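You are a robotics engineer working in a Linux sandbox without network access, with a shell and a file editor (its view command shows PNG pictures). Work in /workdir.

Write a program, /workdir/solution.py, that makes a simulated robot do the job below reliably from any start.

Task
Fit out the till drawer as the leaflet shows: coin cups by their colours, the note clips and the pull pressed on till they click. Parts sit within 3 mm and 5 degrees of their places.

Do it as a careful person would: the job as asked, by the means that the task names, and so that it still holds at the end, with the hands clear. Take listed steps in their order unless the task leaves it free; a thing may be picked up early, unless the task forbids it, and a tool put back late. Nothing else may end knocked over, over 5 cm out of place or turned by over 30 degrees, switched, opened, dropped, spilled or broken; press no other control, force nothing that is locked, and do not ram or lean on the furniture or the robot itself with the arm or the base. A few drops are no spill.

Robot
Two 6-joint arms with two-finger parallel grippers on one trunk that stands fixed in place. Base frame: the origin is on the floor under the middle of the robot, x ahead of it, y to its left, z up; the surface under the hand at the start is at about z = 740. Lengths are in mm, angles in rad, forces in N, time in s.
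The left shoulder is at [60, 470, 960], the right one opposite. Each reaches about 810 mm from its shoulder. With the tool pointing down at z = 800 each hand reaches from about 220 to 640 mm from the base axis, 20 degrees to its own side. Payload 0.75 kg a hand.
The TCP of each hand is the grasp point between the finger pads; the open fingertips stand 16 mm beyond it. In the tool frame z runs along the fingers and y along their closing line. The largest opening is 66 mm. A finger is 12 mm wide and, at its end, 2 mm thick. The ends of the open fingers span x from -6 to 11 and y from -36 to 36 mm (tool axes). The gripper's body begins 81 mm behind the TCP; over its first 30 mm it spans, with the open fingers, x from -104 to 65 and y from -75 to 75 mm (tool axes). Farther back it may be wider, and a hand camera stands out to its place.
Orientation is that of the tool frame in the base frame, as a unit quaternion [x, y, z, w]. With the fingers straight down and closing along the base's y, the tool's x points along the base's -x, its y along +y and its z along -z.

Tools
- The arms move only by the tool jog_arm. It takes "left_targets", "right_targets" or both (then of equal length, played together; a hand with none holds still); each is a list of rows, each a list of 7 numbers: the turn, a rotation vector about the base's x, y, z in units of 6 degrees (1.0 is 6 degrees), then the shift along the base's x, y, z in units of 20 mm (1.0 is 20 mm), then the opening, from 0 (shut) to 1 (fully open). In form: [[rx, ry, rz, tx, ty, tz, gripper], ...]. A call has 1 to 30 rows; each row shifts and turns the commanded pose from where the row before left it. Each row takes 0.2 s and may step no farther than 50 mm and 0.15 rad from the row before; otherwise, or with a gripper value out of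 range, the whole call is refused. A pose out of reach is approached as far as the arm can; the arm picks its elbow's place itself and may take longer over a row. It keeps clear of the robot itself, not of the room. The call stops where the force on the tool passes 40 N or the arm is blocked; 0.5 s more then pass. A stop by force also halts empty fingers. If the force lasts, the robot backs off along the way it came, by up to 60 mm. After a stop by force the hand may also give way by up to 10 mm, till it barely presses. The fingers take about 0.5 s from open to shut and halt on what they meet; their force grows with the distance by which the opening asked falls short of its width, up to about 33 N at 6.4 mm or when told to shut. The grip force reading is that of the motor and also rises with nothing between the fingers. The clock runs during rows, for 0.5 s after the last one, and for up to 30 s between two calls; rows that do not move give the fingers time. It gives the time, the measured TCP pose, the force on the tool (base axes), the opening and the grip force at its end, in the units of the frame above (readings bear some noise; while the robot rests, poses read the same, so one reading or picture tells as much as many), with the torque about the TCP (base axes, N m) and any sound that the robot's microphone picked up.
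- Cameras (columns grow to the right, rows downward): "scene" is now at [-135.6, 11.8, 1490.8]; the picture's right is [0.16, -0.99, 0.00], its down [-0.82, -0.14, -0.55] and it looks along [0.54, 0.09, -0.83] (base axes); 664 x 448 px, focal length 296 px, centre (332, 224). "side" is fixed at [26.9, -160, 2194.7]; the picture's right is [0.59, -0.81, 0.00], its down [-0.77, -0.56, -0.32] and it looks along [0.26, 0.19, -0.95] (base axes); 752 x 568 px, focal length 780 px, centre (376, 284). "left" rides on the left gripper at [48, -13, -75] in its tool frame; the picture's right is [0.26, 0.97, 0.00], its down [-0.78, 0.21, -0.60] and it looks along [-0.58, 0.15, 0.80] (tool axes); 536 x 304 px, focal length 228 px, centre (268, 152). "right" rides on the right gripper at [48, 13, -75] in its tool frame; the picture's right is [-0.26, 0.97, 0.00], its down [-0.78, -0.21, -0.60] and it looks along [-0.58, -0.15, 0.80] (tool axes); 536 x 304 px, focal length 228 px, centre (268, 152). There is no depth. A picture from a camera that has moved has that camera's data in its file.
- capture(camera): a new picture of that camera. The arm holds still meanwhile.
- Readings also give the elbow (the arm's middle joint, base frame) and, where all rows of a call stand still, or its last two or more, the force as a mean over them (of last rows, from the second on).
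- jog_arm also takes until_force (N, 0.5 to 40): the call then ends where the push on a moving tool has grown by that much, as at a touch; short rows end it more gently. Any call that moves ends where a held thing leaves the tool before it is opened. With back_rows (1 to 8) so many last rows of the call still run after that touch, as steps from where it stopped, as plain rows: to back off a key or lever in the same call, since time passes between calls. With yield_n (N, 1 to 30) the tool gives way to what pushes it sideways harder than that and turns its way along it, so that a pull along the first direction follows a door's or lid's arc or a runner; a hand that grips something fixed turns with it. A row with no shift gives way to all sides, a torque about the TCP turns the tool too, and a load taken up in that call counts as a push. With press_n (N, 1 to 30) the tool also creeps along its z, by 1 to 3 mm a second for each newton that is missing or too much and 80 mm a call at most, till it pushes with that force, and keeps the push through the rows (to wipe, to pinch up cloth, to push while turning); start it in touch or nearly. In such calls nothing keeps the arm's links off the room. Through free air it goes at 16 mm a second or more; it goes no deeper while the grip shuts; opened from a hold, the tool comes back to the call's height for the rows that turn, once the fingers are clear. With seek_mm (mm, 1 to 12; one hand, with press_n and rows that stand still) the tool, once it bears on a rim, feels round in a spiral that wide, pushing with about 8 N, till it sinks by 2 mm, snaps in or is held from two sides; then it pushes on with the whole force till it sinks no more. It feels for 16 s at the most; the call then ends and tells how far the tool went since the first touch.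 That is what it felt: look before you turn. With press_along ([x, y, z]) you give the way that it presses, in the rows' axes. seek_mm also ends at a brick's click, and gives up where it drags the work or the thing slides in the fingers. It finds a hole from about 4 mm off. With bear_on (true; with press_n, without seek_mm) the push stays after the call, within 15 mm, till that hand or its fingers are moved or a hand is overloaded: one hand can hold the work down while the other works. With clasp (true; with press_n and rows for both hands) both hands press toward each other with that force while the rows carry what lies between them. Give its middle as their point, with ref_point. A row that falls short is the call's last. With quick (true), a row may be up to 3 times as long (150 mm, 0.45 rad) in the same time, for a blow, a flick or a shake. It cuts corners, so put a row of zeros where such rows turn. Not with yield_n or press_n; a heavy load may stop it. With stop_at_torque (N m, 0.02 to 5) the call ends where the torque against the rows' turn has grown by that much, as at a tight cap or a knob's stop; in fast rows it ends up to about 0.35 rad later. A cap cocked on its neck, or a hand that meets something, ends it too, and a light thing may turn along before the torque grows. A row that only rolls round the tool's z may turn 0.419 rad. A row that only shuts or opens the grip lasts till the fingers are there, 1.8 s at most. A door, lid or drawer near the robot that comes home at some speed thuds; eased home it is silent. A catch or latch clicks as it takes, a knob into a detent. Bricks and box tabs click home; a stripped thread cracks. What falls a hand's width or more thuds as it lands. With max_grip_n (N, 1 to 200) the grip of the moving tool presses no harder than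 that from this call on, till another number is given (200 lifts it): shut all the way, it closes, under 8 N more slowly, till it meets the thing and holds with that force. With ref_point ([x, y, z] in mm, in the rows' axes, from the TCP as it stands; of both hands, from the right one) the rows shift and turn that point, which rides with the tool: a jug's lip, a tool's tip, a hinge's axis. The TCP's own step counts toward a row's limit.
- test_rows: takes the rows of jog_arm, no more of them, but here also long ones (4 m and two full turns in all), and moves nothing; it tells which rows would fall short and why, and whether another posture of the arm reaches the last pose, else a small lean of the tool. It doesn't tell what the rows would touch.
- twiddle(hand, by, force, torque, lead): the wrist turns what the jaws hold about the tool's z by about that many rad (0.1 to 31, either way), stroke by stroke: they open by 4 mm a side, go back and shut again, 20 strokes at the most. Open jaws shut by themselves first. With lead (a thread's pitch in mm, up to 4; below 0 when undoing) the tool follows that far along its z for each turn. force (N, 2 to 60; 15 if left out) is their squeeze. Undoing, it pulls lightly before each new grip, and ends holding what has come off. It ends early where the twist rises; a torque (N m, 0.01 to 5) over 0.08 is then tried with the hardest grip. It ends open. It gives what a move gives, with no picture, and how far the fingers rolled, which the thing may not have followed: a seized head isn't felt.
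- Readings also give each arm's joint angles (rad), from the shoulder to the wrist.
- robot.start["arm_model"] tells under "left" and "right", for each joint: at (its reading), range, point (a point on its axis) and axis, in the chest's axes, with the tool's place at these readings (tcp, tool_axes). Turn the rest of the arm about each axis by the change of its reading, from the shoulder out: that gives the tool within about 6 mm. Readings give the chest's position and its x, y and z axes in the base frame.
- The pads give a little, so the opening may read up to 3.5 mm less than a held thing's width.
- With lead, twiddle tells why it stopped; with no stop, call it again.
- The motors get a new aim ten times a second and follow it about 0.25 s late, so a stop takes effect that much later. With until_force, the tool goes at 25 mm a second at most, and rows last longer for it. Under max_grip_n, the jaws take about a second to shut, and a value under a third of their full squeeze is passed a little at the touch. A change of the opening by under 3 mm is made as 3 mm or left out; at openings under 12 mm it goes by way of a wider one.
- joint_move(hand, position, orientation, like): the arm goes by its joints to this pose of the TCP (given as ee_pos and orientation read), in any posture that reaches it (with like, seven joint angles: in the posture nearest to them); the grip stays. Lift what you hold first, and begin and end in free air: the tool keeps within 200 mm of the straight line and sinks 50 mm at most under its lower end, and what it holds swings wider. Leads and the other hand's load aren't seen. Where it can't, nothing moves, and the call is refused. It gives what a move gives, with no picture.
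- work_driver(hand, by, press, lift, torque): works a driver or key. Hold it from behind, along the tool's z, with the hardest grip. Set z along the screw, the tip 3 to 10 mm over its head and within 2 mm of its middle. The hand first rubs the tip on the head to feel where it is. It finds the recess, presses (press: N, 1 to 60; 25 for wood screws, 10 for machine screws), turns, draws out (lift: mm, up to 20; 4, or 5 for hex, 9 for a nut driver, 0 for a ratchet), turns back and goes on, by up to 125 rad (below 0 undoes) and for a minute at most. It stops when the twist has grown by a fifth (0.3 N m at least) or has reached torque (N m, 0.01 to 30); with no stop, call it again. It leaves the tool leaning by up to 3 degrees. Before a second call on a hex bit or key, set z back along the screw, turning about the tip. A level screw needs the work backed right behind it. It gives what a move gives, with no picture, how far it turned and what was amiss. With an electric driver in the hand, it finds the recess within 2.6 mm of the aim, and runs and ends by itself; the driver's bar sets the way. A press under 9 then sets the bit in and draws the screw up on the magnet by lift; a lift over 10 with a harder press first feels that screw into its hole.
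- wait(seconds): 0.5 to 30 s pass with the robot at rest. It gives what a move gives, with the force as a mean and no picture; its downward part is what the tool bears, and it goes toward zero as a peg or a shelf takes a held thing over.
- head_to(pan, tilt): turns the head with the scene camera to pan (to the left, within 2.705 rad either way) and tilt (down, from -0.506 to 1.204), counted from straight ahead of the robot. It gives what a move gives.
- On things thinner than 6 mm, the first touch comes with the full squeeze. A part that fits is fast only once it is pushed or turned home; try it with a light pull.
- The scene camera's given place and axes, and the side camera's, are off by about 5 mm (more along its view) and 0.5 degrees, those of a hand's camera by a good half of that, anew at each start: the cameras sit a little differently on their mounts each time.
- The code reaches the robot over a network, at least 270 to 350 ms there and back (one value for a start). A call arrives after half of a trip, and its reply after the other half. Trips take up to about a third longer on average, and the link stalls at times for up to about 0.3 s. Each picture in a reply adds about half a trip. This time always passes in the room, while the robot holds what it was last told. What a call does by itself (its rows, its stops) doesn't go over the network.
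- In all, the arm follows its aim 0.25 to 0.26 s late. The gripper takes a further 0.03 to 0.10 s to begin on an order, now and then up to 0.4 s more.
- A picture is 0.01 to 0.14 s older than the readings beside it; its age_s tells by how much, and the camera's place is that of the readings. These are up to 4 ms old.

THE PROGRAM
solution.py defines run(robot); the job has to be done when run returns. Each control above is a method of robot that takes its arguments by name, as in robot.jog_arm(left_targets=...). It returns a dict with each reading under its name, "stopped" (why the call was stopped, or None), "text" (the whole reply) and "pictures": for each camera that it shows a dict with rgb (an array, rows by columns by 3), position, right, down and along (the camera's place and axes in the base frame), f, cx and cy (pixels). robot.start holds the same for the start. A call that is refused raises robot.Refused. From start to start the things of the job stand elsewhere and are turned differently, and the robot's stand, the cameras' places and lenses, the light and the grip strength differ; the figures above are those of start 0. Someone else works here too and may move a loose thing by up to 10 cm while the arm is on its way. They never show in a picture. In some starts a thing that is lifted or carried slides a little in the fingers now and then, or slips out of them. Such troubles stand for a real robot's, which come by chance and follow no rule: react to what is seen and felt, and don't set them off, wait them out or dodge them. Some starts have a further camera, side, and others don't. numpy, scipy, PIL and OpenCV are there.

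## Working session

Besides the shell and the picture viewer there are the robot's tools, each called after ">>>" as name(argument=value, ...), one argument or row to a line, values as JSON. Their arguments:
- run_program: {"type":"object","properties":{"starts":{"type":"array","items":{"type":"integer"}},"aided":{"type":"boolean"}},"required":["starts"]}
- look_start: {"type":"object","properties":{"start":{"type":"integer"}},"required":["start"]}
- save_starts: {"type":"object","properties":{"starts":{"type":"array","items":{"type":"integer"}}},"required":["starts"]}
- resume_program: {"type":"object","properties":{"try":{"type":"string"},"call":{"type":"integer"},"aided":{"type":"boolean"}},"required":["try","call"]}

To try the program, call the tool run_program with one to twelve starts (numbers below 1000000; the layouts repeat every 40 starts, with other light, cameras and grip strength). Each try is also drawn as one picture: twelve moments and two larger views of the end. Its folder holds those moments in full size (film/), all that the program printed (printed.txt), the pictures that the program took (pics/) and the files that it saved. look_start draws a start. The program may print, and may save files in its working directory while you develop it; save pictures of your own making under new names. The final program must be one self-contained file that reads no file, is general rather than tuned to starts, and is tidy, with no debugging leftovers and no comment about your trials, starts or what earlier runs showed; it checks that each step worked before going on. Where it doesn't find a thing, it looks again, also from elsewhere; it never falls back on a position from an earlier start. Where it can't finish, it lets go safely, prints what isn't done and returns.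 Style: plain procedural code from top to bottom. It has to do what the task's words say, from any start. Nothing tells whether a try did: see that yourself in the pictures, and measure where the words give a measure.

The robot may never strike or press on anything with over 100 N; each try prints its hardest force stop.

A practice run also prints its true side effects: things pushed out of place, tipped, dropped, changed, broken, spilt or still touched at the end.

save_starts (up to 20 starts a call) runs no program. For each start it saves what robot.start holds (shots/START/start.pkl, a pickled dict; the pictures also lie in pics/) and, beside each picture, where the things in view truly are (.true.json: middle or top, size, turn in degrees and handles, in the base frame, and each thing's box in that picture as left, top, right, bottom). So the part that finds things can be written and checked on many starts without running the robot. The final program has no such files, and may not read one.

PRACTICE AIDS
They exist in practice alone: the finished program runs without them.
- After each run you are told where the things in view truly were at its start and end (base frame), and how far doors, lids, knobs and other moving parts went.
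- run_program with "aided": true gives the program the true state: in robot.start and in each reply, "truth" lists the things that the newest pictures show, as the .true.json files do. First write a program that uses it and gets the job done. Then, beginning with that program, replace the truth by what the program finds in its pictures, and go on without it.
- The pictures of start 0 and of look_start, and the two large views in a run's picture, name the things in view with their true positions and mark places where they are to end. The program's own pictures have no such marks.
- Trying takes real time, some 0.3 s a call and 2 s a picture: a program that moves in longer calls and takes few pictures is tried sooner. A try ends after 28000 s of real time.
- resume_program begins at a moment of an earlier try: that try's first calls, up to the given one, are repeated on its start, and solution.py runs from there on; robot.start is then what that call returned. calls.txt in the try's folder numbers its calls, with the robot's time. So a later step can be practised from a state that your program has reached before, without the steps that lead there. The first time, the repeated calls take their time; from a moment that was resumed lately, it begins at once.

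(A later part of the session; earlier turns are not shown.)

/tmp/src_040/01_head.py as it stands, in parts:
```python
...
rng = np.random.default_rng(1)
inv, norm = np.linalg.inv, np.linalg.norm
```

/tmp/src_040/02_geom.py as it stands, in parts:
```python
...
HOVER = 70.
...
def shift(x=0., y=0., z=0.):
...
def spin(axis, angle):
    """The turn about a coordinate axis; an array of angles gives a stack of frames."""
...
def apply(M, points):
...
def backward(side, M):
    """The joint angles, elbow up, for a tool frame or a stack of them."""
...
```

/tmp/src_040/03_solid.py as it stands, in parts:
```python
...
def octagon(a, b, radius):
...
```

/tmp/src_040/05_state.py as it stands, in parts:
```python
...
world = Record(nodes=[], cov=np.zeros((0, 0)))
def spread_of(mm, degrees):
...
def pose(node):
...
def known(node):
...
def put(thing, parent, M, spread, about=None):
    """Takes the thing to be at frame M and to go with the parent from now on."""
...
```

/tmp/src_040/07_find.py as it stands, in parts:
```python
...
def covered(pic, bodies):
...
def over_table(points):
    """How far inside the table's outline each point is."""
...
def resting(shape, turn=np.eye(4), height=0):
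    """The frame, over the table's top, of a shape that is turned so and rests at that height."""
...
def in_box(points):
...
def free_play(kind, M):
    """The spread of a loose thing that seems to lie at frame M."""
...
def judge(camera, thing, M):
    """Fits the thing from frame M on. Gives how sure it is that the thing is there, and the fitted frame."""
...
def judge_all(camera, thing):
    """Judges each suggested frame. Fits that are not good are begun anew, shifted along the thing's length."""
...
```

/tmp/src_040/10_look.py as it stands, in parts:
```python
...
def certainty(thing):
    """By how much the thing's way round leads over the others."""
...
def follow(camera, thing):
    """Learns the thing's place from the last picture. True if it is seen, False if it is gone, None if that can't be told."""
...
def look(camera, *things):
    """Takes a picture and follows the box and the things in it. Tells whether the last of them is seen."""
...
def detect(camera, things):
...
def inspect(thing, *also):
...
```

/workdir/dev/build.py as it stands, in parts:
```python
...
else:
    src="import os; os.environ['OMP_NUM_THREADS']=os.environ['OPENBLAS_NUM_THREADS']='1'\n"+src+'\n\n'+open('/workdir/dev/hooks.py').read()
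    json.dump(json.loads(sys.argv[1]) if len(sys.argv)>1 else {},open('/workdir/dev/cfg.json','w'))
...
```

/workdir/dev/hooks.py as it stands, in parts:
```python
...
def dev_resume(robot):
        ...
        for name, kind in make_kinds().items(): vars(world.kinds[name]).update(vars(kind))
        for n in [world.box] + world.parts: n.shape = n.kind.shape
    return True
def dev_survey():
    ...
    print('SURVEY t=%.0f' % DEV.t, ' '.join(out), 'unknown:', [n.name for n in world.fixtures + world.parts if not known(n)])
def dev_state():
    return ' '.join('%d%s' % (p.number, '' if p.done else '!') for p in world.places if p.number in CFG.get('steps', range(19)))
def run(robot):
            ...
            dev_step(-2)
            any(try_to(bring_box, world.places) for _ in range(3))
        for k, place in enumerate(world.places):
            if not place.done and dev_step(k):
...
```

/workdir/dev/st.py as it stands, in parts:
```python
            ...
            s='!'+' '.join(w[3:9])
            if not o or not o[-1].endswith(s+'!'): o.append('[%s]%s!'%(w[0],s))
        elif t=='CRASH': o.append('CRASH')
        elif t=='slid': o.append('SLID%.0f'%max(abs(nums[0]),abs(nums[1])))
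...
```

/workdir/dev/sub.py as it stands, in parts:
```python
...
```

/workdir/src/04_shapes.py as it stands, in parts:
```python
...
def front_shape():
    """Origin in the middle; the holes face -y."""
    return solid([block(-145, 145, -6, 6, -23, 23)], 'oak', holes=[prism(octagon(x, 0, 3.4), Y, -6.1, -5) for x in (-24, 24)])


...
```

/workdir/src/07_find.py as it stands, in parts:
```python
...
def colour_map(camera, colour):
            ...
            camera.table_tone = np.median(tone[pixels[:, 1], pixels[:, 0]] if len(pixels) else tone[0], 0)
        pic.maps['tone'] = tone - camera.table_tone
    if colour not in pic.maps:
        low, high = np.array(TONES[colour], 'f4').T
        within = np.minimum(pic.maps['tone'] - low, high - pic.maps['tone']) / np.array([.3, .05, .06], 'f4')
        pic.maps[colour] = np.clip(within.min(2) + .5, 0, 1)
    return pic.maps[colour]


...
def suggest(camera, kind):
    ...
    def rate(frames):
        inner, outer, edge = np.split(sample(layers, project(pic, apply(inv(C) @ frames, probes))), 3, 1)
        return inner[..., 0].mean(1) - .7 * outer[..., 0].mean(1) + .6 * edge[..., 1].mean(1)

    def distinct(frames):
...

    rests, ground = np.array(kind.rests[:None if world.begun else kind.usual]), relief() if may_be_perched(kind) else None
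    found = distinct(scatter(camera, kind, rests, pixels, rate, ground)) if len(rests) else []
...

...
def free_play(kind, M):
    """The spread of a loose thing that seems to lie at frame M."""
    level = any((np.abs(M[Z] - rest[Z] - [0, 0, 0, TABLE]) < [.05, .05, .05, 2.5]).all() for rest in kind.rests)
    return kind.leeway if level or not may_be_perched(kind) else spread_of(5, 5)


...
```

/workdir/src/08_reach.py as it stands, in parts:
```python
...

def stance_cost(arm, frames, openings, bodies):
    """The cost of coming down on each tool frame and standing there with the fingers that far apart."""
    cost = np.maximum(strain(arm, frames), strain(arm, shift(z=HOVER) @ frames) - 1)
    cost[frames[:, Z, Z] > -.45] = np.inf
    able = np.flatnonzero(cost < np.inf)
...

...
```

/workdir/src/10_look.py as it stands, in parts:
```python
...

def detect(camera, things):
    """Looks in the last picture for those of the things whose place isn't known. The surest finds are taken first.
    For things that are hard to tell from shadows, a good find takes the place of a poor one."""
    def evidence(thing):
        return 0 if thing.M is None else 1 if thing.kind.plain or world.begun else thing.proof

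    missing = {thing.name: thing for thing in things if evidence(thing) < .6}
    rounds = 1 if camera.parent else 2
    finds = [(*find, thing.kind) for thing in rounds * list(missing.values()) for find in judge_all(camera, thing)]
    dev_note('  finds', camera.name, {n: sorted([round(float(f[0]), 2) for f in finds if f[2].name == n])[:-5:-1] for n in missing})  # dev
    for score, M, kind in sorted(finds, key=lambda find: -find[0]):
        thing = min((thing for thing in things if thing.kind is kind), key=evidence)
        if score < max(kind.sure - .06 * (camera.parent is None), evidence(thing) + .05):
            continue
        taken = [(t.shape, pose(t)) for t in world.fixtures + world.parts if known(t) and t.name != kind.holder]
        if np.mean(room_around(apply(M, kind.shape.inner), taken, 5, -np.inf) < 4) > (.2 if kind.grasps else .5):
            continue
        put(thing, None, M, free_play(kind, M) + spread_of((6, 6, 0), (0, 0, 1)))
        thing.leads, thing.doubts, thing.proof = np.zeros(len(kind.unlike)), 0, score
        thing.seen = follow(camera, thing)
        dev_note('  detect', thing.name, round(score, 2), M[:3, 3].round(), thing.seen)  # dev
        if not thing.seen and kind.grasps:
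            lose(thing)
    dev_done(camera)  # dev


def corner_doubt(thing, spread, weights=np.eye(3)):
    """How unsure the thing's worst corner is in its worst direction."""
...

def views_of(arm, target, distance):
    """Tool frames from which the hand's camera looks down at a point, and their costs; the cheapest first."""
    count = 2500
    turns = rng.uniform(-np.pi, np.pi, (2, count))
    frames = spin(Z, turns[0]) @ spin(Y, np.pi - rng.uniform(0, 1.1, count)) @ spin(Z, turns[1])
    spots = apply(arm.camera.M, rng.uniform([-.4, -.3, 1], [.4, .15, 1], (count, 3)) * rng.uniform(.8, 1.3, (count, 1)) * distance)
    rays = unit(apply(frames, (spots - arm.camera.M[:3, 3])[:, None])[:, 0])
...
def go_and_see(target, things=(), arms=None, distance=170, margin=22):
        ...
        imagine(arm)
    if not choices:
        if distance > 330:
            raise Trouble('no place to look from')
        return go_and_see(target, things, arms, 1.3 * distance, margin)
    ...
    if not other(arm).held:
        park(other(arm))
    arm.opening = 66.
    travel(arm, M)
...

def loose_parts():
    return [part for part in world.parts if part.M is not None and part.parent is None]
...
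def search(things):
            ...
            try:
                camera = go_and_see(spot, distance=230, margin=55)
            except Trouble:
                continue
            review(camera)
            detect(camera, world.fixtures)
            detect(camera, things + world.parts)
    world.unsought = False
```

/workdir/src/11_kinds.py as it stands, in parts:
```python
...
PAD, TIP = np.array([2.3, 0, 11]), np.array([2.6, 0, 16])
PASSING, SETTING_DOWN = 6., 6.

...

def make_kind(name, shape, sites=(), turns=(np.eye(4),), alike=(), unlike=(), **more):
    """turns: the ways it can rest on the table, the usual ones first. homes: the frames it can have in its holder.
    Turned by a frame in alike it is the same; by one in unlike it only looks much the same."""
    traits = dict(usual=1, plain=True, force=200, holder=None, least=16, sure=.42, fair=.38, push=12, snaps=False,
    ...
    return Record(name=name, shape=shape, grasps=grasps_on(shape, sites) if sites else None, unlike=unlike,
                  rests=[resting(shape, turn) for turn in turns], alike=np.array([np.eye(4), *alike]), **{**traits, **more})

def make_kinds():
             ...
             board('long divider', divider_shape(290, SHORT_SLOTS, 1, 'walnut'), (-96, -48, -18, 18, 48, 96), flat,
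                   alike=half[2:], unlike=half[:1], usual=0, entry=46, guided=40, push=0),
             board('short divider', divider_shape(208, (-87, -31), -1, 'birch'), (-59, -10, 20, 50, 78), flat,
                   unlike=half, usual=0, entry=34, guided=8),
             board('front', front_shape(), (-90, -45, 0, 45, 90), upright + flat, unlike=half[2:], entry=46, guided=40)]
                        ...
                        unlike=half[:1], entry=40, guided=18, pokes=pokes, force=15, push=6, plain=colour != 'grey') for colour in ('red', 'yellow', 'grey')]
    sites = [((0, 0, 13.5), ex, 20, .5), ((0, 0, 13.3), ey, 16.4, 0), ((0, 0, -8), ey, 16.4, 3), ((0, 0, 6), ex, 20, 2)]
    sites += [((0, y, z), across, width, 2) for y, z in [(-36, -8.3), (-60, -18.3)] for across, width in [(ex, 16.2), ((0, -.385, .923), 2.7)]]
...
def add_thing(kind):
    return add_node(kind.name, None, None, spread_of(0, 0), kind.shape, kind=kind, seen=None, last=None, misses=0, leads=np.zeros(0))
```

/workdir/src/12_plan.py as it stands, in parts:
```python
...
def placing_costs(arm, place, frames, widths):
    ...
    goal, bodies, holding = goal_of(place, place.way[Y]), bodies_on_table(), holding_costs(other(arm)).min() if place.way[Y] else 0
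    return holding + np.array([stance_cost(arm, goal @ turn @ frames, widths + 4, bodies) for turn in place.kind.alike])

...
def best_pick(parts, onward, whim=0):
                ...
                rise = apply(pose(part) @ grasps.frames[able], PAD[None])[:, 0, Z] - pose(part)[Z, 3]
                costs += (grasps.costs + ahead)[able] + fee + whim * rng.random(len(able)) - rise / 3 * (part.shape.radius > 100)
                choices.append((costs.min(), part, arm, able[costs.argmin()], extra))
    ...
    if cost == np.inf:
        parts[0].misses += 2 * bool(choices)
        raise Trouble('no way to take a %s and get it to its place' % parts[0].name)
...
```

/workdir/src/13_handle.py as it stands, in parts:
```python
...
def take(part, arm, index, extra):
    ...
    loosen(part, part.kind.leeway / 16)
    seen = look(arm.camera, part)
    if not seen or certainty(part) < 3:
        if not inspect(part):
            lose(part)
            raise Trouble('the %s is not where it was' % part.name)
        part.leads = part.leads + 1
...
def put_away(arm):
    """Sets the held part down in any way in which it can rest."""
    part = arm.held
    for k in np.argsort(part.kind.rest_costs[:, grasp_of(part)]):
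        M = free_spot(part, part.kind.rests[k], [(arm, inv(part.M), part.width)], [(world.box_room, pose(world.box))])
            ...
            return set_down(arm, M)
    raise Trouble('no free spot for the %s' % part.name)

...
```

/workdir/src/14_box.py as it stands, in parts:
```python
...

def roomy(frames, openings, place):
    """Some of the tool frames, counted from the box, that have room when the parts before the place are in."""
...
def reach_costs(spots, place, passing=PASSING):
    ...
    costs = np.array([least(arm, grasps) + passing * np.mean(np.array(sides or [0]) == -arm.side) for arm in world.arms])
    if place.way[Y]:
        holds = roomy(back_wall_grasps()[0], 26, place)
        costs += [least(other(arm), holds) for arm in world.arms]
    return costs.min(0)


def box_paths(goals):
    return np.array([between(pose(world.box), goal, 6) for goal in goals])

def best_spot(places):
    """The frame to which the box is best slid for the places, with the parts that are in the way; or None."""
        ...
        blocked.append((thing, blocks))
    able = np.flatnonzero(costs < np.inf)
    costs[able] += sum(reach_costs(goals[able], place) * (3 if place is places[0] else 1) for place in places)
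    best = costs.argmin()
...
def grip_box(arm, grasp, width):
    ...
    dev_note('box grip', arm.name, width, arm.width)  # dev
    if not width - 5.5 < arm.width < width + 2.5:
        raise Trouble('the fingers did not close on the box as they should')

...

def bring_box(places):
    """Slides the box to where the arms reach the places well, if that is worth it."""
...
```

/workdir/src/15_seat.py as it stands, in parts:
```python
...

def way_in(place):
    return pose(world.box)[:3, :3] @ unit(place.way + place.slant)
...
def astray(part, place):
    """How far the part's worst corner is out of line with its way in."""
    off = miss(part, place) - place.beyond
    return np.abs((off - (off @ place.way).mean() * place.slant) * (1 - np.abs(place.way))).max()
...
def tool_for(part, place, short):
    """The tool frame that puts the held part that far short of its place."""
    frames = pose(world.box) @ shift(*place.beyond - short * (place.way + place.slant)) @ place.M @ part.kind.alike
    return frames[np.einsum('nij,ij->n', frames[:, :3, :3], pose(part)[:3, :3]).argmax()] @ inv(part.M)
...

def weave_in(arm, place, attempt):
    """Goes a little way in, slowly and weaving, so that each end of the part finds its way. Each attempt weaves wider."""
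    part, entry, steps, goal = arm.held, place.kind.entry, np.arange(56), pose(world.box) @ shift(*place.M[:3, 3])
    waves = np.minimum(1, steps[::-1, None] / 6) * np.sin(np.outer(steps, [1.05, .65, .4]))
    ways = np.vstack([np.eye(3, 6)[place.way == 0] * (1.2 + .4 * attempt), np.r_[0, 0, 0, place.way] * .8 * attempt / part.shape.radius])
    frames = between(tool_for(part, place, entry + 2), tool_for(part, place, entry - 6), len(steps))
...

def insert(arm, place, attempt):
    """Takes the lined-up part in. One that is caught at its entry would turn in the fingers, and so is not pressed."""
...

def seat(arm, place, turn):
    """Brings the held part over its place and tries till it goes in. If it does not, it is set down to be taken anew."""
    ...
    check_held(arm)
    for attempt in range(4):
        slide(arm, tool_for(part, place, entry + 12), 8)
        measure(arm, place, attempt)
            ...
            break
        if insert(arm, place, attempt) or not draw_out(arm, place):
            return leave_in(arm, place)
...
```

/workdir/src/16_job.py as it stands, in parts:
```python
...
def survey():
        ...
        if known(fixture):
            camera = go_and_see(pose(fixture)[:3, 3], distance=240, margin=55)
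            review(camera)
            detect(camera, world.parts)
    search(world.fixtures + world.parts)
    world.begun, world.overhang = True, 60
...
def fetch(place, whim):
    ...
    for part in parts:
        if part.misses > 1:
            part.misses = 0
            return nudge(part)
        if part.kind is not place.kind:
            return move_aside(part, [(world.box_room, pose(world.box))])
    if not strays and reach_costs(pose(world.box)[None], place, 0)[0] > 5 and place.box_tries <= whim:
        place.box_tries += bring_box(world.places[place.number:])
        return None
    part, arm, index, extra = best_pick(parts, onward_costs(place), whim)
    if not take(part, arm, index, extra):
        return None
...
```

```bash
cd /workdir/dev && cat > p2.py <<'E'
from sub import *
# ---- solid / shapes
open('../src/03_solid.py','a').write('''

def joined(shape, more, offset):
    """The shape together with another one that is shifted by an offset and lies within its bounds."""
    added = dict(corners=more.corners + offset, points=more.points + offset, inner=more.inner + offset,
                 planes=more.planes - (more.planes[..., :3] @ offset)[..., None] * [0, 0, 0, 1],
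                 tangents=more.tangents, outward=more.outward, tint=more.tint)
    return Record(**{**vars(shape), **{key: np.concatenate([vars(shape)[key], rows]) for key, rows in added.items()}})
''')
sub(4,"octagon(x, 0, 3.4), Y, -6.1","octagon(x, 0, 4), Y, -6.1")
# ---- find
sub(7,"""        pic.maps['tone'] = tone - camera.table_tone
""","""        fingers = [(finger.shape, inv(pose(camera)) @ pose(finger)) for arm in world.arms for finger in arm.fingers]
        pic.maps.update(tone=tone - camera.table_tone, open=1 - cv2.dilate(covered(pic, fingers).astype('f4'), np.ones((9, 9))))
""")
sub(7,"""        pic.maps[colour] = np.clip(within.min(2) + .5, 0, 1)
""","""        pic.maps[colour] = np.clip(within.min(2) + .5, .55 * (colour == 'birch') * (pic.rgb.min(2) > 235), 1).astype('f4') * pic.maps['open']
""")
sub(7,"""        return inner[..., 0].mean(1) - .7 * outer[..., 0].mean(1) + .6 * edge[..., 1].mean(1)
""","""        return inner[..., 0].mean(1) - .7 * outer[..., 0].mean(1) + .6 * edge[..., 1].mean(1) - .3 * (over_table(frames[:, :3, 3]) < 10)
""")
sub(7,"np.array(kind.rests[:None if world.begun else kind.usual])","np.array(kind.rests + kind.landings if world.begun else kind.rests[:kind.usual])")
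sub(7,"for rest in kind.rests)\n    return kind.leeway","for rest in kind.rests + kind.landings)\n    return kind.leeway")
sub(11,"def make_kind(name, shape, sites=(), turns=(np.eye(4),), alike=(), unlike=(), **more):\n    \"\"\"turns: the ways it can rest on the table, the usual ones first. homes: the frames it can have in its holder.\n",
 "def make_kind(name, shape, sites=(), turns=(np.eye(4),), landings=(), alike=(), unlike=(), **more):\n    \"\"\"turns: the ways it can be set on the table, the usual ones first. landings: more ways in which it may end a fall.\n    homes: the frames it can have in its holder.\n")
sub(11,"""                  rests=[resting(shape, turn) for turn in turns], alike=np.array([np.eye(4), *alike]), **{**traits, **more})""",
"""                  rests=[resting(shape, turn) for turn in turns], landings=[resting(shape, turn) for turn in landings],
                  alike=np.array([np.eye(4), *alike]), **{**traits, **more})""")
sub(11,"alike=half[2:], unlike=half[:1], usual=0,","landings=upright + half[:1], alike=half[2:], unlike=half[:1], usual=0,")
sub(11,"unlike=half, usual=0,","landings=upright + half[:1], unlike=half, usual=0,")
sub(11,"((0, 0, -8), ey, 16.4, 3), ((0, 0, 6), ex, 20, 2)]","((0, 0, 16), ey, 16.4, 2),\n             ((0, 0, -8), ey, 16.4, 3), ((0, 0, 6), ex, 20, 2)]")
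sub(11,"seen=None, last=None, misses=0,","seen=None, last=None,\n                    misses=0, inspected=False,")
# ---- reach
sub(8,'''def stance_cost(arm, frames, openings, bodies):
    """The cost of coming down on each tool frame and standing there with the fingers that far apart."""
    cost = np.maximum(strain(arm, frames), strain(arm, shift(z=HOVER) @ frames) - 1)
''','''def descent_strain(arm, frames):
    return np.maximum(strain(arm, frames), strain(arm, shift(z=HOVER) @ frames) - 1)


def stance_cost(arm, frames, openings, bodies):
    """The cost of coming down on each tool frame and standing there with the fingers that far apart."""
    cost = descent_strain(arm, frames)
''')
sub(12,'''    return holding + np.array([stance_cost(arm, goal @ turn @ frames, widths + 4, bodies) for turn in place.kind.alike])''',
'''    return holding + np.array([np.maximum(stance_cost(arm, goal @ turn @ frames, widths + 4, bodies),
                                          strain(arm, goal_of(place, RUN_UP) @ turn @ frames)) for turn in place.kind.alike])''')
sub(11,"PASSING, SETTING_DOWN = 6., 6.","PASSING, SETTING_DOWN, RUN_UP = 6., 6., 27.")
# ---- look
swap(10,"def detect(","def corner_doubt",'''def detect(camera, things):
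    """Looks in the last picture for those of the things whose place isn't known, and gives the ones found.
    The surest finds are taken first."""
    missing = [thing for thing in dict(zip(map(id, things), things)).values() if thing.M is None]
    samples = list({thing.name: thing for thing in missing}.values()) * (1 if camera.parent else 2)
    finds = [(*find, thing.kind) for thing in samples for find in judge_all(camera, thing)]
    dev_note('  finds', camera.name, {n.name: sorted([round(float(f[0]), 2) for f in finds if f[2].name == n.name])[:-5:-1] for n in missing})  # dev
    for score, M, kind in sorted(finds, key=lambda find: -find[0]):
        thing = next((thing for thing in missing if thing.kind is kind and thing.M is None), None)
        if thing is None or score < kind.sure - .06 * (camera.parent is None):
            continue
        points, taken = apply(M, kind.shape.inner), [t for t in world.fixtures + world.parts if known(t) and t.name != kind.holder]
        if np.mean(room_around(points, [(t.shape, pose(t)) for t in taken], 5, -np.inf) < 4) > (.2 if kind.grasps else .5):
            continue
        put(thing, None, M, free_play(kind, M) + spread_of((6, 6, 0), (0, 0, 1)))
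        thing.leads, thing.doubts = np.zeros(len(kind.unlike)), 0
        thing.seen = follow(camera, thing)
        dev_note('  detect', thing.name, round(score, 2), M[:3, 3].round(), thing.seen)  # dev
        if not thing.seen and kind.grasps:
            thing.M = None
    dev_done(camera)  # dev
    return list(filter(known, missing))


''')
sub(10,'''def views_of(arm, target, distance):
    """Tool frames from which the hand's camera looks down at a point, and their costs; the cheapest first."""''',
'''def views_of(arm, target, distance, field):
    """Tool frames from which the hand's camera sees a point within a field between the fingers, and their costs."""''')
sub(10,"rng.uniform([-.4, -.3, 1], [.4, .15, 1], (count, 3)) * rng.uniform(.8, 1.3, (count, 1)) * distance)",
 "aims * rng.uniform(.8, 1.3, (count, 1)) * distance)")
sub(10,"    turns = rng.uniform(-np.pi, np.pi, (2, count))\n    frames = spin(Z, turns[0])","    turns, aims = rng.uniform(-np.pi, np.pi, (2, count)), rng.uniform([-field, -.3, 1], [field, field - .25, 1], (count, 3))\n    frames = spin(Z, turns[0])")
sub(10,"views_of(arm, target, distance)\n        if","views_of(arm, target, distance, .4 if things else .1)\n        if")
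sub(10,"def loose_parts():",'''def confirm(part):
    """Looks from close by at a part that seems to be found. If it is not there, that picture is searched for it."""
    for tries_left in (2, 1, 0):
        try:
            camera = go_and_see(apply(pose(part), part.shape.middle), [part], distance=150 + .5 * part.shape.radius, margin=45)
        except Trouble:
            break
        if look(camera, part) and judge(camera, part, pose(part))[0] > part.kind.sure - .05:
            dev_note('  confirmed', part.name, judge(camera, part, pose(part))[0])  # dev
            part.doubts = -1
            return
        dev_note('  unconfirmed', part.name, part.seen, judge(camera, part, pose(part))[0])  # dev
        part.M = None
        if not (tries_left and detect(camera, [part])):
            break
    part.M = None


def explore(spot):
    """Looks at a spot of the table for all that is missing."""
    camera = go_and_see(spot, distance=235, margin=55)
    review(camera)
    detect(camera, [world.box, *world.fixtures])
    for part in detect(camera, world.parts):
        if world.begun or not part.kind.plain:
            confirm(part)


def loose_parts():''')
sub(10,"""                camera = go_and_see(spot, distance=230, margin=55)
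            except Trouble:
                continue
            review(camera)
            detect(camera, world.fixtures)
            detect(camera, things + world.parts)
""","""                explore(spot)
            except Trouble:
                continue
""")
sub(16,"""            camera = go_and_see(pose(fixture)[:3, 3], distance=240, margin=55)
            review(camera)
            detect(camera, world.parts)
""","""            explore(pose(fixture)[:3, 3])
""")
# ---- handle
sub(13,"""    seen = look(arm.camera, part)
    if not seen or certainty(part) < 3:
        if not inspect(part):
            lose(part)
""","""    seen, inspected, part.inspected = look(arm.camera, part), part.inspected, False
    if not (inspected if seen is None else seen) or certainty(part) < 3:
        part.inspected = inspect(part) or seen
        if not part.inspected:
            lose(part)
""")
swap(13,"    for k in np.argsort(part.kind.rest_costs[:, grasp_of(part)]):","    raise Trouble('no free spot",'''    holds, keep_off = [(arm, inv(part.M), part.width)], [(world.box_room, pose(world.box))]
    for rise in (0, 4, 8):
        for k in np.argsort(part.kind.rest_costs[:, grasp_of(part)]):
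            M = free_spot(part, shift(z=rise) @ part.kind.rests[k], holds, keep_off)
            if M is not None:
                set_down(arm, M)
                return put(part, None, shift(z=-rise) @ M, part.kind.leeway / 4)
''')
sub(13,'''"""Sets the held part down in any way in which it can rest."""''','''"""Sets the held part down in any way in which it can rest; a little short of the table where the fingers stand out."""''')
sub(13,"""    if not choices:
        raise Trouble('the %s can be neither""","""    if not choices:
        lose(part)
        raise Trouble('the %s can be neither""")
sub(12,"fee + whim * rng.random(len(able))","fee + (whim + 3 * part.misses) * rng.random(len(able))\n                costs -= rise / 3 * (part.shape.radius > 100)#X")
sub(12,"#X - rise / 3 * (part.shape.radius > 100)","")
sub(12,"parts[0].misses += 2 * bool(choices)","parts[0].misses += 3 * bool(choices)")
# ---- box
swap(14,"def roomy(","def box_paths",'''def roomy(arm, frames, openings, place):
    """Some of the tool frames, counted from the box, that have room when the parts before the place are in."""
    bodies = [(world.box.shape, np.eye(4))] + [(earlier.kind.shape, earlier.M) for earlier in world.places[:place.number]]
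    down = frames[:, Z, Z] < -.45
    frames = frames[down][hand_room(arm, frames[down], np.resize(openings, len(frames))[down], bodies, 3, 0) > .5]
    return frames[rng.permutation(len(frames))[:60]]


def reach_costs(spots, place, passing=PASSING):
    """How awkward a place is for the arms, with the box at each of the frames. The table must be under the place."""
    def least(arm, frames, openings, run_up=0):
        frames = roomy(arm, frames, openings, place)
        return np.max([descent_strain(arm, spots[:, None] @ shift(y=-back) @ frames) for back in {0, run_up}], 0).min(1, initial=40)

    kind, firm = place.kind, place.kind.grasps.costs < 2
    grasps = np.vstack([shift(*-1.5 * place.way) @ place.M @ turn @ kind.grasps.frames[firm] for turn in kind.alike])
    sides = [np.sign(pose(part)[Y, 3]) for part in loose_parts() if part.kind is kind and abs(pose(part)[Y, 3]) > 170]
    costs = np.array([least(arm, grasps, kind.grasps.widths[firm] + 4, RUN_UP * place.way[Y])
                      + passing * np.mean(np.array(sides or [0]) == -arm.side) for arm in world.arms])
    if place.way[Y]:
        costs += [least(other(arm), back_wall_grasps()[0], 26) for arm in world.arms]
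    support = over_table(apply(spots @ place.M, kind.shape.corners.reshape(-1, 3))).min(1)
    return costs.min(0) + np.clip(5 - support, 0, 20)


''')
swap(14,"def best_spot(","    able = np.flatnonzero(costs < np.inf)\n    costs[able] += sum",'''def best_spot(places, wedged=None):
    """The frame to which the box is best slid for the places, and off a wedged part, with the parts that are in the way; or None."""
    start, count = pose(world.box), 3000
    goals = start @ spin(Z, rng.uniform(-.4, .4, count))
    goals[:, :2, 3] += rng.normal(size=(count, 2)) * rng.uniform(20, 170, (count, 1))
    corners, rim = apply(goals, RIM), np.vstack([np.linspace(a, b, 14) for a, b in zip(RIM, np.roll(RIM, 1, 0))])
    on_table = (over_table(corners) > (-45 if places[0].kind.snaps else 10)) & (corners[..., X] > PLATFORM + 55)
    goals = np.concatenate([[start], goals[on_table.all(1) & (norm(goals[:, :2, 3] - [400, 0], axis=1) < 200)][:500]])
    swept = apply(box_paths(goals), rim)
    costs = norm(goals[:, :3, 3] - start[:3, 3], axis=1) / 100 + 6 * (np.arange(len(goals)) > 0)
    costs += np.maximum(15 - over_table(apply(goals, RIM)).min(1), 0) / 5
    blocked = []
    for thing in [fixture for fixture in world.fixtures if known(fixture)] + loose_parts():
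        M = pose(thing)
        outline = ConvexHull(apply(M, thing.shape.corners.reshape(-1, 3))[:, :2]).equations
        room = (swept[..., :2] @ outline[:, :2].T + outline[:, 2]).max(3).min(2)
        blocks = (room.min(1) < min(room[0, 0] - 2, 14)) & ~in_box(M[:3, 3])
        costs += np.where(blocks, np.inf if thing.kind.grasps is None or thing.shape.radius > 100 or thing is wedged else 7, 0)
        costs += 3 * np.maximum(55 - room[:, -1], 0) * (thing is wedged)
        blocked.append((thing, blocks))
''')
swap(14,"def bring_box(",None,'''def bring_box(places, wedged=None):
    """Slides the box to where the arms reach the places well, or off a wedged part. False if that is not worth it."""
    empty_hands()
    for n in range(1 if wedged else 3):
        find_lost()
        spot = best_spot(places, wedged)
        if spot is None:
            return n > 0
        goal, parts = spot
        for part in parts:
            move_aside(part, [(world.box_room, M) for M in box_paths([goal])[0]])
        slide_box(goal)
    return True


def make_room(part, places):
    """For a part that cannot be taken: slides the box off it, or else pushes the part."""
    part.misses = 0
    if not inspect(part):
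        return lose(part)
    skin = apply(pose(part), part.shape.skin)
    beside_box = not in_box(skin.mean(0)) and room_around(skin, [(world.box.shape, pose(world.box))], 30, -np.inf).min() < 25
    if not (beside_box and bring_box(places, part)):
        nudge(part)
''')
sub(14,"    if not width - 5.5 < arm.width < width + 2.5:\n        raise Trouble('the fingers did not close on the box","    if not width - 5.5 < arm.width < width + 7:\n        raise Trouble('the fingers did not close on the box")
sub(16,"""        if part.misses > 1:
            part.misses = 0
            return nudge(part)
""","""        if part.misses > 2:
            return make_room(part, world.places[place.number:])
""")
sub(16,"""        place.box_tries += bring_box(world.places[place.number:])
        return None
""","""        bring_box(world.places[place.number:])
        place.box_tries += 1
        return None
""")
sub(16,"    any(try_to(bring_box, world.places) for _ in range(3))\n","    any(try_to(bring_box, world.places) is not None for _ in range(3))\n")
sub('hooks.py',"any(try_to(bring_box, world.places) for _ in range(3))","any(try_to(bring_box, world.places) is not None for _ in range(3))")
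# ---- seat
sub(15,"def way_in(place):","# Where a part does not go in, the aim is moved by so many mm across its way.\nSIDE_STEPS = 1.6 * np.array([(0, 0), (0, 0), (0, 1), (0, -1), (1, 0), (-1, 0)])\n\n\ndef way_in(place):")
sub(15,"off = miss(part, place) - place.beyond","off = miss(part, place) - place.aim")
sub(15,"shift(*place.beyond - short","shift(*place.aim - short")
sub(15,'''def weave_in(arm, place, attempt):
    """Goes a little way in, slowly and weaving, so that each end of the part finds its way. Each attempt weaves wider."""''','''def weave_in(arm, place, again):
    """Goes a little way in, slowly and weaving, so that each end of the part finds its way. Later attempts weave wider."""''')
sub(15,"(1.2 + .4 * attempt), np.r_[0, 0, 0, place.way] * .8 * attempt / part","(1.2 + .5 * again), np.r_[0, 0, 0, place.way] * again / part")
sub(15,"def insert(arm, place, attempt):","def insert(arm, place, again):")
sub(15,"weave_in(arm, place, attempt)\n    if kind","weave_in(arm, place, again)\n    if kind")
sub(15,"""    for attempt in range(4):
        slide(arm, tool_for""","""    for attempt, step in enumerate(SIDE_STEPS):
        place.aim = place.beyond + step @ np.eye(3)[place.way == 0]
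        slide(arm, tool_for""")
sub(15,"insert(arm, place, attempt) or","insert(arm, place, attempt > 0) or")
sub(15,"def seat(arm, place, turn):",'''def join_front():
    """From now on the front counts as a piece of the box, so that its edges and holes tell where the box is."""
    place = next(place for place in world.places if place.kind.name == 'front')
    offset = np.r_[np.clip(place.part.M[X, 3], -1.2, 1.2), place.M[1:3, 3]]
    world.box.shape, place.part.M = joined(world.box.kind.shape, place.kind.shape, offset), shift(*offset)
    world.places[-1].beyond = offset * [1, 0, 0]


def seat(arm, place, turn):''')
sub(15,"""    park(other(arm))
    travel(arm, shift(z=max(HOVER""","""    if place.way[Y]:
        join_front()
    park(other(arm))
    travel(arm, shift(z=max(HOVER""")
E
python3 p2.py && python3 build.py '{"limit":450,"fails":2}' && python3 names.py; grep -n "proof\|place.beyond" ../src/*.py; cat build.py
```

```text
2546 lines
unused: ['glob', 'sys']
../src/15_seat.py:203:        place.aim = place.beyond + step @ np.eye(3)[place.way == 0]
import glob,sys,re,json
src='\n\n'.join(open(f).read() for f in sorted(glob.glob('/workdir/src/[0-9]*.py')))
if 'final' in sys.argv:
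    src='\n'.join(l for l in src.split('\n') if not l.endswith('# dev'))
else:
    src="import os; os.environ['OMP_NUM_THREADS']=os.environ['OPENBLAS_NUM_THREADS']='1'\n"+src+'\n\n'+open('/workdir/dev/hooks.py').read()
    json.dump(json.loads(sys.argv[1]) if len(sys.argv)>1 else {},open('/workdir/dev/cfg.json','w'))
open('/workdir/solution.py','w').write(src); compile(src,'s','exec'); print(src.count('\n'),'lines')
```

```bash
cd /workdir/dev && python3 - <<'E'
from sub import *
sub('hooks.py',"        for n in [world.box] + world.parts: n.shape = n.kind.shape\n","        for n in [world.box] + world.parts: n.shape = n.kind.shape; n.inspected = False\n        for name in {part.name for part in world.parts}: study(world.kinds[name])\n")
sub('hooks.py',"def dev_state():",'''real_travel = travel; DEV.dropped = set()
def travel(arm, M):
    if arm.held and id(arm.held) not in DEV.dropped and np.random.random() < CFG.get('drop', 0) and arm.synced:
        DEV.dropped.add(id(arm.held))
        path = paced(arm.side, route(arm, backward(arm.side, M)), 32)
        jog(arm, path[:np.random.randint(1, len(path) + 1)]); part = arm.held
        dev_note('MARK', 'DROP', pose(part)[:3, 3].round())
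        lose(part); set_fingers(arm, 66); send(standing(arm, 3))
        raise Trouble('a part slipped out of the fingers')
    real_travel(arm, M)
def dev_state():''')
sub('st.py',"if not o or not o[-1].endswith(s+'!'): o.append","if not any(x.endswith(s+'!') for x in o[-2:]): o.append")
sub('st.py',"        elif t=='CRASH'","        elif t=='unconfirmed': o.append('u')\n        elif t=='confirmed': o.append('c')\n        elif t=='CRASH'")
E
python3 build.py '{"limit":450,"fails":3,"steps":[5,14,18]}'
```

```text
2557 lines
```

>>> run_program(
  starts=[100,101,105,107],
  aided=true,
)

```text
start 100: the program ran to its end; ended at 527 s after 261 calls; force stops 0; side effects: none; picture: runs/042_start100/film.png
truly, at the start (base frame, mm): till drawer box middle [421.0, -21.0, 767.0], turned -89.0 degrees; long divider middle [400.0, -268.0, 757.0], turned 4.0 degrees; long divider middle [402.0, -305.0, 757.0], turned 4.0 degrees; short divider middle [405.0, -343.0, 757.0], turned 4.0 degrees; short divider middle [408.0, -381.0, 757.0], turned 4.0 degrees; short divider middle [411.0, -419.0, 757.0], turned 4.0 degrees; oak front middle [396.0, -225.0, 767.0], turned -176.0 degrees; coin cup middle [199.0, 264.0, 760.0], turned 6.0 degrees; coin cup middle [261.0, 450.0, 760.0], turned -14.0 degrees; coin cup middle [341.0, 175.0, 760.0], turned -86.0 degrees; coin cup middle [342.0, 325.0, 760.0], turned -46.0 degrees; coin cup middle [327.0, 414.0, 760.0], turned 3.0 degrees; coin cup middle [269.0, 285.0, 760.0], turned -61.0 degrees; coin cup middle [229.0, 75.0, 760.0], turned -57.0 degrees; coin cup middle [444.0, 279.0, 760.0], turned -79.0 degrees; brass pull middle [249.0, -86.0, 748.0], turned -64.0 degrees
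truly, at the end (base frame, mm): till drawer box middle [424.0, 3.0, 767.0], turned -75.0 degrees; long divider middle [400.0, -268.0, 757.0], turned 4.0 degrees; long divider middle [402.0, -305.0, 757.0], turned 4.0 degrees; short divider middle [405.0, -343.0, 757.0], turned 4.0 degrees; short divider middle [408.0, -381.0, 757.0], turned 4.0 degrees; short divider middle [411.0, -419.0, 757.0], turned 4.0 degrees; oak front middle [323.0, -24.0, 771.0], turned -75.0 degrees; coin cup middle [199.0, 264.0, 760.0], turned 6.0 degrees; coin cup middle [261.0, 450.0, 760.0], turned -14.0 degrees; coin cup middle [341.0, 175.0, 760.0], turned -86.0 degrees; coin cup middle [342.0, 325.0, 760.0], turned -46.0 degrees; coin cup middle [327.0, 414.0, 760.0], turned 3.0 degrees; coin cup middle [269.0, 285.0, 760.0], turned -61.0 degrees; coin cup middle [229.0, 75.0, 760.0], turned -57.0 degrees; coin cup middle [444.0, 279.0, 760.0], turned -79.0 degrees; brass pull middle [310.0, -27.0, 771.0], turned -75.0 degrees
SURVEY t=223 b 4 d 4 d 3 d 3 d 3 d 3 f 3 c 5 c 6 c 5 c 5 c 5 c 5 c 4 c 6 p 3 unknown: ['note clip']
5:324 14:398 18:516

start 101: the program ran to its end; ended at 517 s after 249 calls; force stops 0; side effects: none; picture: runs/042_start101/film.png
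truly, at the start (base frame, mm): till drawer box middle [401.0, -113.0, 767.0], turned -101.0 degrees; long divider middle [353.0, -359.0, 757.0], turned -6.0 degrees; long divider middle [349.0, -397.0, 757.0], turned -6.0 degrees; short divider middle [345.0, -435.0, 757.0], turned -6.0 degrees; short divider middle [341.0, -473.0, 757.0], turned -6.0 degrees; short divider middle [337.0, -511.0, 757.0], turned -6.0 degrees; oak front middle [357.0, -317.0, 767.0], turned 174.0 degrees; coin cup middle [371.0, 251.0, 760.0], turned -77.0 degrees; coin cup middle [365.0, 319.0, 760.0], turned -102.0 degrees; coin cup middle [485.0, 107.0, 760.0], turned -16.0 degrees; coin cup middle [288.0, 195.0, 760.0], turned -127.0 degrees; coin cup middle [450.0, 385.0, 760.0], turned -89.0 degrees; coin cup middle [286.0, 307.0, 760.0], turned -70.0 degrees; coin cup middle [252.0, 119.0, 760.0], turned -68.0 degrees; coin cup middle [381.0, 139.0, 760.0], turned -82.0 degrees; brass pull middle [233.0, -74.0, 748.0], turned -81.0 degrees
truly, at the end (base frame, mm): till drawer box middle [424.0, -116.0, 767.0], turned -87.0 degrees; long divider middle [353.0, -359.0, 757.0], turned -6.0 degrees; long divider middle [349.0, -397.0, 757.0], turned -6.0 degrees; short divider middle [345.0, -435.0, 757.0], turned -6.0 degrees; short divider middle [341.0, -473.0, 757.0], turned -6.0 degrees; short divider middle [337.0, -511.0, 757.0], turned -6.0 degrees; oak front middle [319.0, -121.0, 771.0], turned -87.0 degrees; coin cup middle [371.0, 251.0, 760.0], turned -77.0 degrees; coin cup middle [365.0, 319.0, 760.0], turned -102.0 degrees; coin cup middle [485.0, 107.0, 760.0], turned -16.0 degrees; coin cup middle [288.0, 195.0, 760.0], turned -127.0 degrees; coin cup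 middle [450.0, 385.0, 760.0], turned -89.0 degrees; coin cup middle [286.0, 307.0, 760.0], turned -70.0 degrees; coin cup middle [252.0, 119.0, 760.0], turned -68.0 degrees; coin cup middle [381.0, 139.0, 760.0], turned -82.0 degrees; brass pull middle [306.0, -122.0, 771.0], turned -87.0 degrees
SURVEY t=115 b 4 d 3 d 2 d? 2 d? 1 d? 1 f 3 c 7 c? 8 c 5 c 7 c? 8 c 6 c 6 c 6 p 4 unknown: []
5:214 14:295 18:507

start 105: the program ran to its end; ended at 514 s after 244 calls; force stops 0; side effects: none; picture: runs/042_start105/film.png
truly, at the start (base frame, mm): till drawer box middle [491.0, -101.0, 767.0], turned -87.0 degrees; long divider middle [452.0, -325.0, 757.0], turned 4.0 degrees; long divider middle [455.0, -362.0, 757.0], turned 4.0 degrees; short divider middle [458.0, -400.0, 757.0], turned 4.0 degrees; short divider middle [461.0, -438.0, 757.0], turned 4.0 degrees; short divider middle [463.0, -476.0, 757.0], turned 4.0 degrees; oak front middle [449.0, -282.0, 767.0], turned -176.0 degrees; coin cup middle [359.0, 291.0, 760.0], turned -98.0 degrees; coin cup middle [306.0, 367.0, 760.0], turned -160.0 degrees; coin cup middle [477.0, 149.0, 760.0], turned -54.0 degrees; coin cup middle [390.0, 117.0, 760.0], turned -112.0 degrees; coin cup middle [376.0, 367.0, 760.0], turned -126.0 degrees; coin cup middle [281.0, 282.0, 760.0], turned 38.0 degrees; coin cup middle [301.0, 130.0, 760.0], turned -132.0 degrees; coin cup middle [292.0, 203.0, 760.0], turned -74.0 degrees; brass pull middle [320.0, -139.0, 748.0], turned -116.0 degrees
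truly, at the end (base frame, mm): till drawer box middle [405.0, -79.0, 767.0], turned -83.0 degrees; long divider middle [452.0, -325.0, 757.0], turned 4.0 degrees; long divider middle [455.0, -362.0, 757.0], turned 4.0 degrees; short divider middle [458.0, -400.0, 757.0], turned 4.0 degrees; short divider middle [461.0, -438.0, 757.0], turned 4.0 degrees; short divider middle [463.0, -476.0, 757.0], turned 4.0 degrees; oak front middle [300.0, -92.0, 771.0], turned -83.0 degrees; coin cup middle [359.0, 291.0, 760.0], turned -98.0 degrees; coin cup middle [306.0, 367.0, 760.0], turned -160.0 degrees; coin cup middle [477.0, 149.0, 760.0], turned -54.0 degrees; coin cup middle [390.0, 117.0, 760.0], turned -112.0 degrees; coin cup middle [376.0, 367.0, 760.0], turned -126.0 degrees; coin cup middle [281.0, 282.0, 760.0], turned 38.0 degrees; coin cup middle [301.0, 130.0, 760.0], turned -132.0 degrees; coin cup middle [292.0, 203.0, 760.0], turned -74.0 degrees; brass pull middle [287.0, -93.0, 771.0], turned -83.0 degrees
SURVEY t=149 b 5 d 5 d 5 d? 5 d 5 d? 6 f? 5 c 4 c 4 c 4 c 4 c 5 c 3 c 3 c 3 p 4 unknown: []
5:357 14:416 18:504

start 107: the program ran to its end; ended at 615 s after 304 calls; force stops 0; side effects: till cup6 on the floor; picture: runs/042_start107/film.png
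truly, at the start (base frame, mm): till drawer box middle [565.0, 78.0, 767.0], turned -84.0 degrees; long divider middle [557.0, -180.0, 757.0], turned 6.0 degrees; long divider middle [561.0, -218.0, 757.0], turned 6.0 degrees; short divider middle [565.0, -256.0, 757.0], turned 6.0 degrees; short divider middle [569.0, -293.0, 757.0], turned 6.0 degrees; short divider middle [573.0, -331.0, 757.0], turned 6.0 degrees; oak front middle [553.0, -137.0, 767.0], turned -174.0 degrees; coin cup middle [461.0, 421.0, 760.0], turned -119.0 degrees; coin cup middle [360.0, 485.0, 760.0], turned 19.0 degrees; coin cup middle [440.0, 266.0, 760.0], turned 175.0 degrees; coin cup middle [367.0, 330.0, 760.0], turned -142.0 degrees; coin cup middle [462.0, 505.0, 760.0], turned -131.0 degrees; coin cup middle [358.0, 394.0, 760.0], turned -94.0 degrees; coin cup middle [361.0, 222.0, 760.0], turned 13.0 degrees; coin cup middle [472.0, 351.0, 760.0], turned 18.0 degrees; brass pull middle [365.0, 105.0, 748.0], turned -93.0 degrees
truly, at the end (base frame, mm): till drawer box middle [490.0, 78.0, 767.0], turned -75.0 degrees; long divider middle [557.0, -180.0, 757.0], turned 6.0 degrees; long divider middle [561.0, -218.0, 757.0], turned 6.0 degrees; short divider middle [565.0, -256.0, 757.0], turned 6.0 degrees; short divider middle [569.0, -293.0, 757.0], turned 6.0 degrees; short divider middle [573.0, -331.0, 757.0], turned 6.0 degrees; oak front middle [388.0, 52.0, 771.0], turned -75.0 degrees; coin cup middle [461.0, 421.0, 760.0], turned -119.0 degrees; coin cup middle [360.0, 485.0, 760.0], turned 19.0 degrees; coin cup middle [543.0, 441.0, 760.0], turned -136.0 degrees; coin cup middle [367.0, 330.0, 760.0], turned -142.0 degrees; coin cup middle [462.0, 505.0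, 760.0], turned -131.0 degrees; coin cup middle [358.0, 394.0, 760.0], turned -94.0 degrees; coin cup middle [76.0, 330.0, 24.0], turned 137.0 degrees; coin cup middle [472.0, 351.0, 760.0], turned 18.0 degrees; brass pull middle [376.0, 48.0, 771.0], turned 105.0 degrees
SURVEY t=163 b 3 d 3 d 3 d 2 d 2 d 2 f 2 c 3 c 3 c 3 c 3 c 3 c 3 c 93 c 3 p 2 unknown: ['grey cup']
5:379 14:463 18:605
```

```bash
cd /workdir; ls; ls src; wc -l src/*.py; ls runs 2>/dev/null | tail -20; ls -d */ | head
```

```text
dev
ortho.py
pics
runs
shots
solution.py
src
start0
survey.py
v
01_head.py
02_geom.py
03_solid.py
04_shapes.py
05_state.py
06_edges.py
07_find.py
08_reach.py
09_move.py
10_look.py
11_kinds.py
12_plan.py
13_handle.py
14_box.py
15_seat.py
16_job.py
    20 src/01_head.py
    87 src/02_geom.py
   112 src/03_solid.py
    89 src/04_shapes.py
   124 src/05_state.py
   170 src/06_edges.py
   218 src/07_find.py
   113 src/08_reach.py
   190 src/09_move.py
   281 src/10_look.py
   102 src/11_kinds.py
   120 src/12_plan.py
   198 src/13_handle.py
   180 src/14_box.py
   282 src/15_seat.py
   132 src/16_job.py
  2418 total
039_start85
039_start88
039_start89
039_start91
039_start92
039_start93
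039_start98
040_start100
040_start101
040_start102
040_start104
040_start105
040_start107
040_start97
040_start98
041_start105
042_start100
042_start101
042_start105
042_start107
dev/
pics/
runs/
shots/
src/
start0/
v/
```

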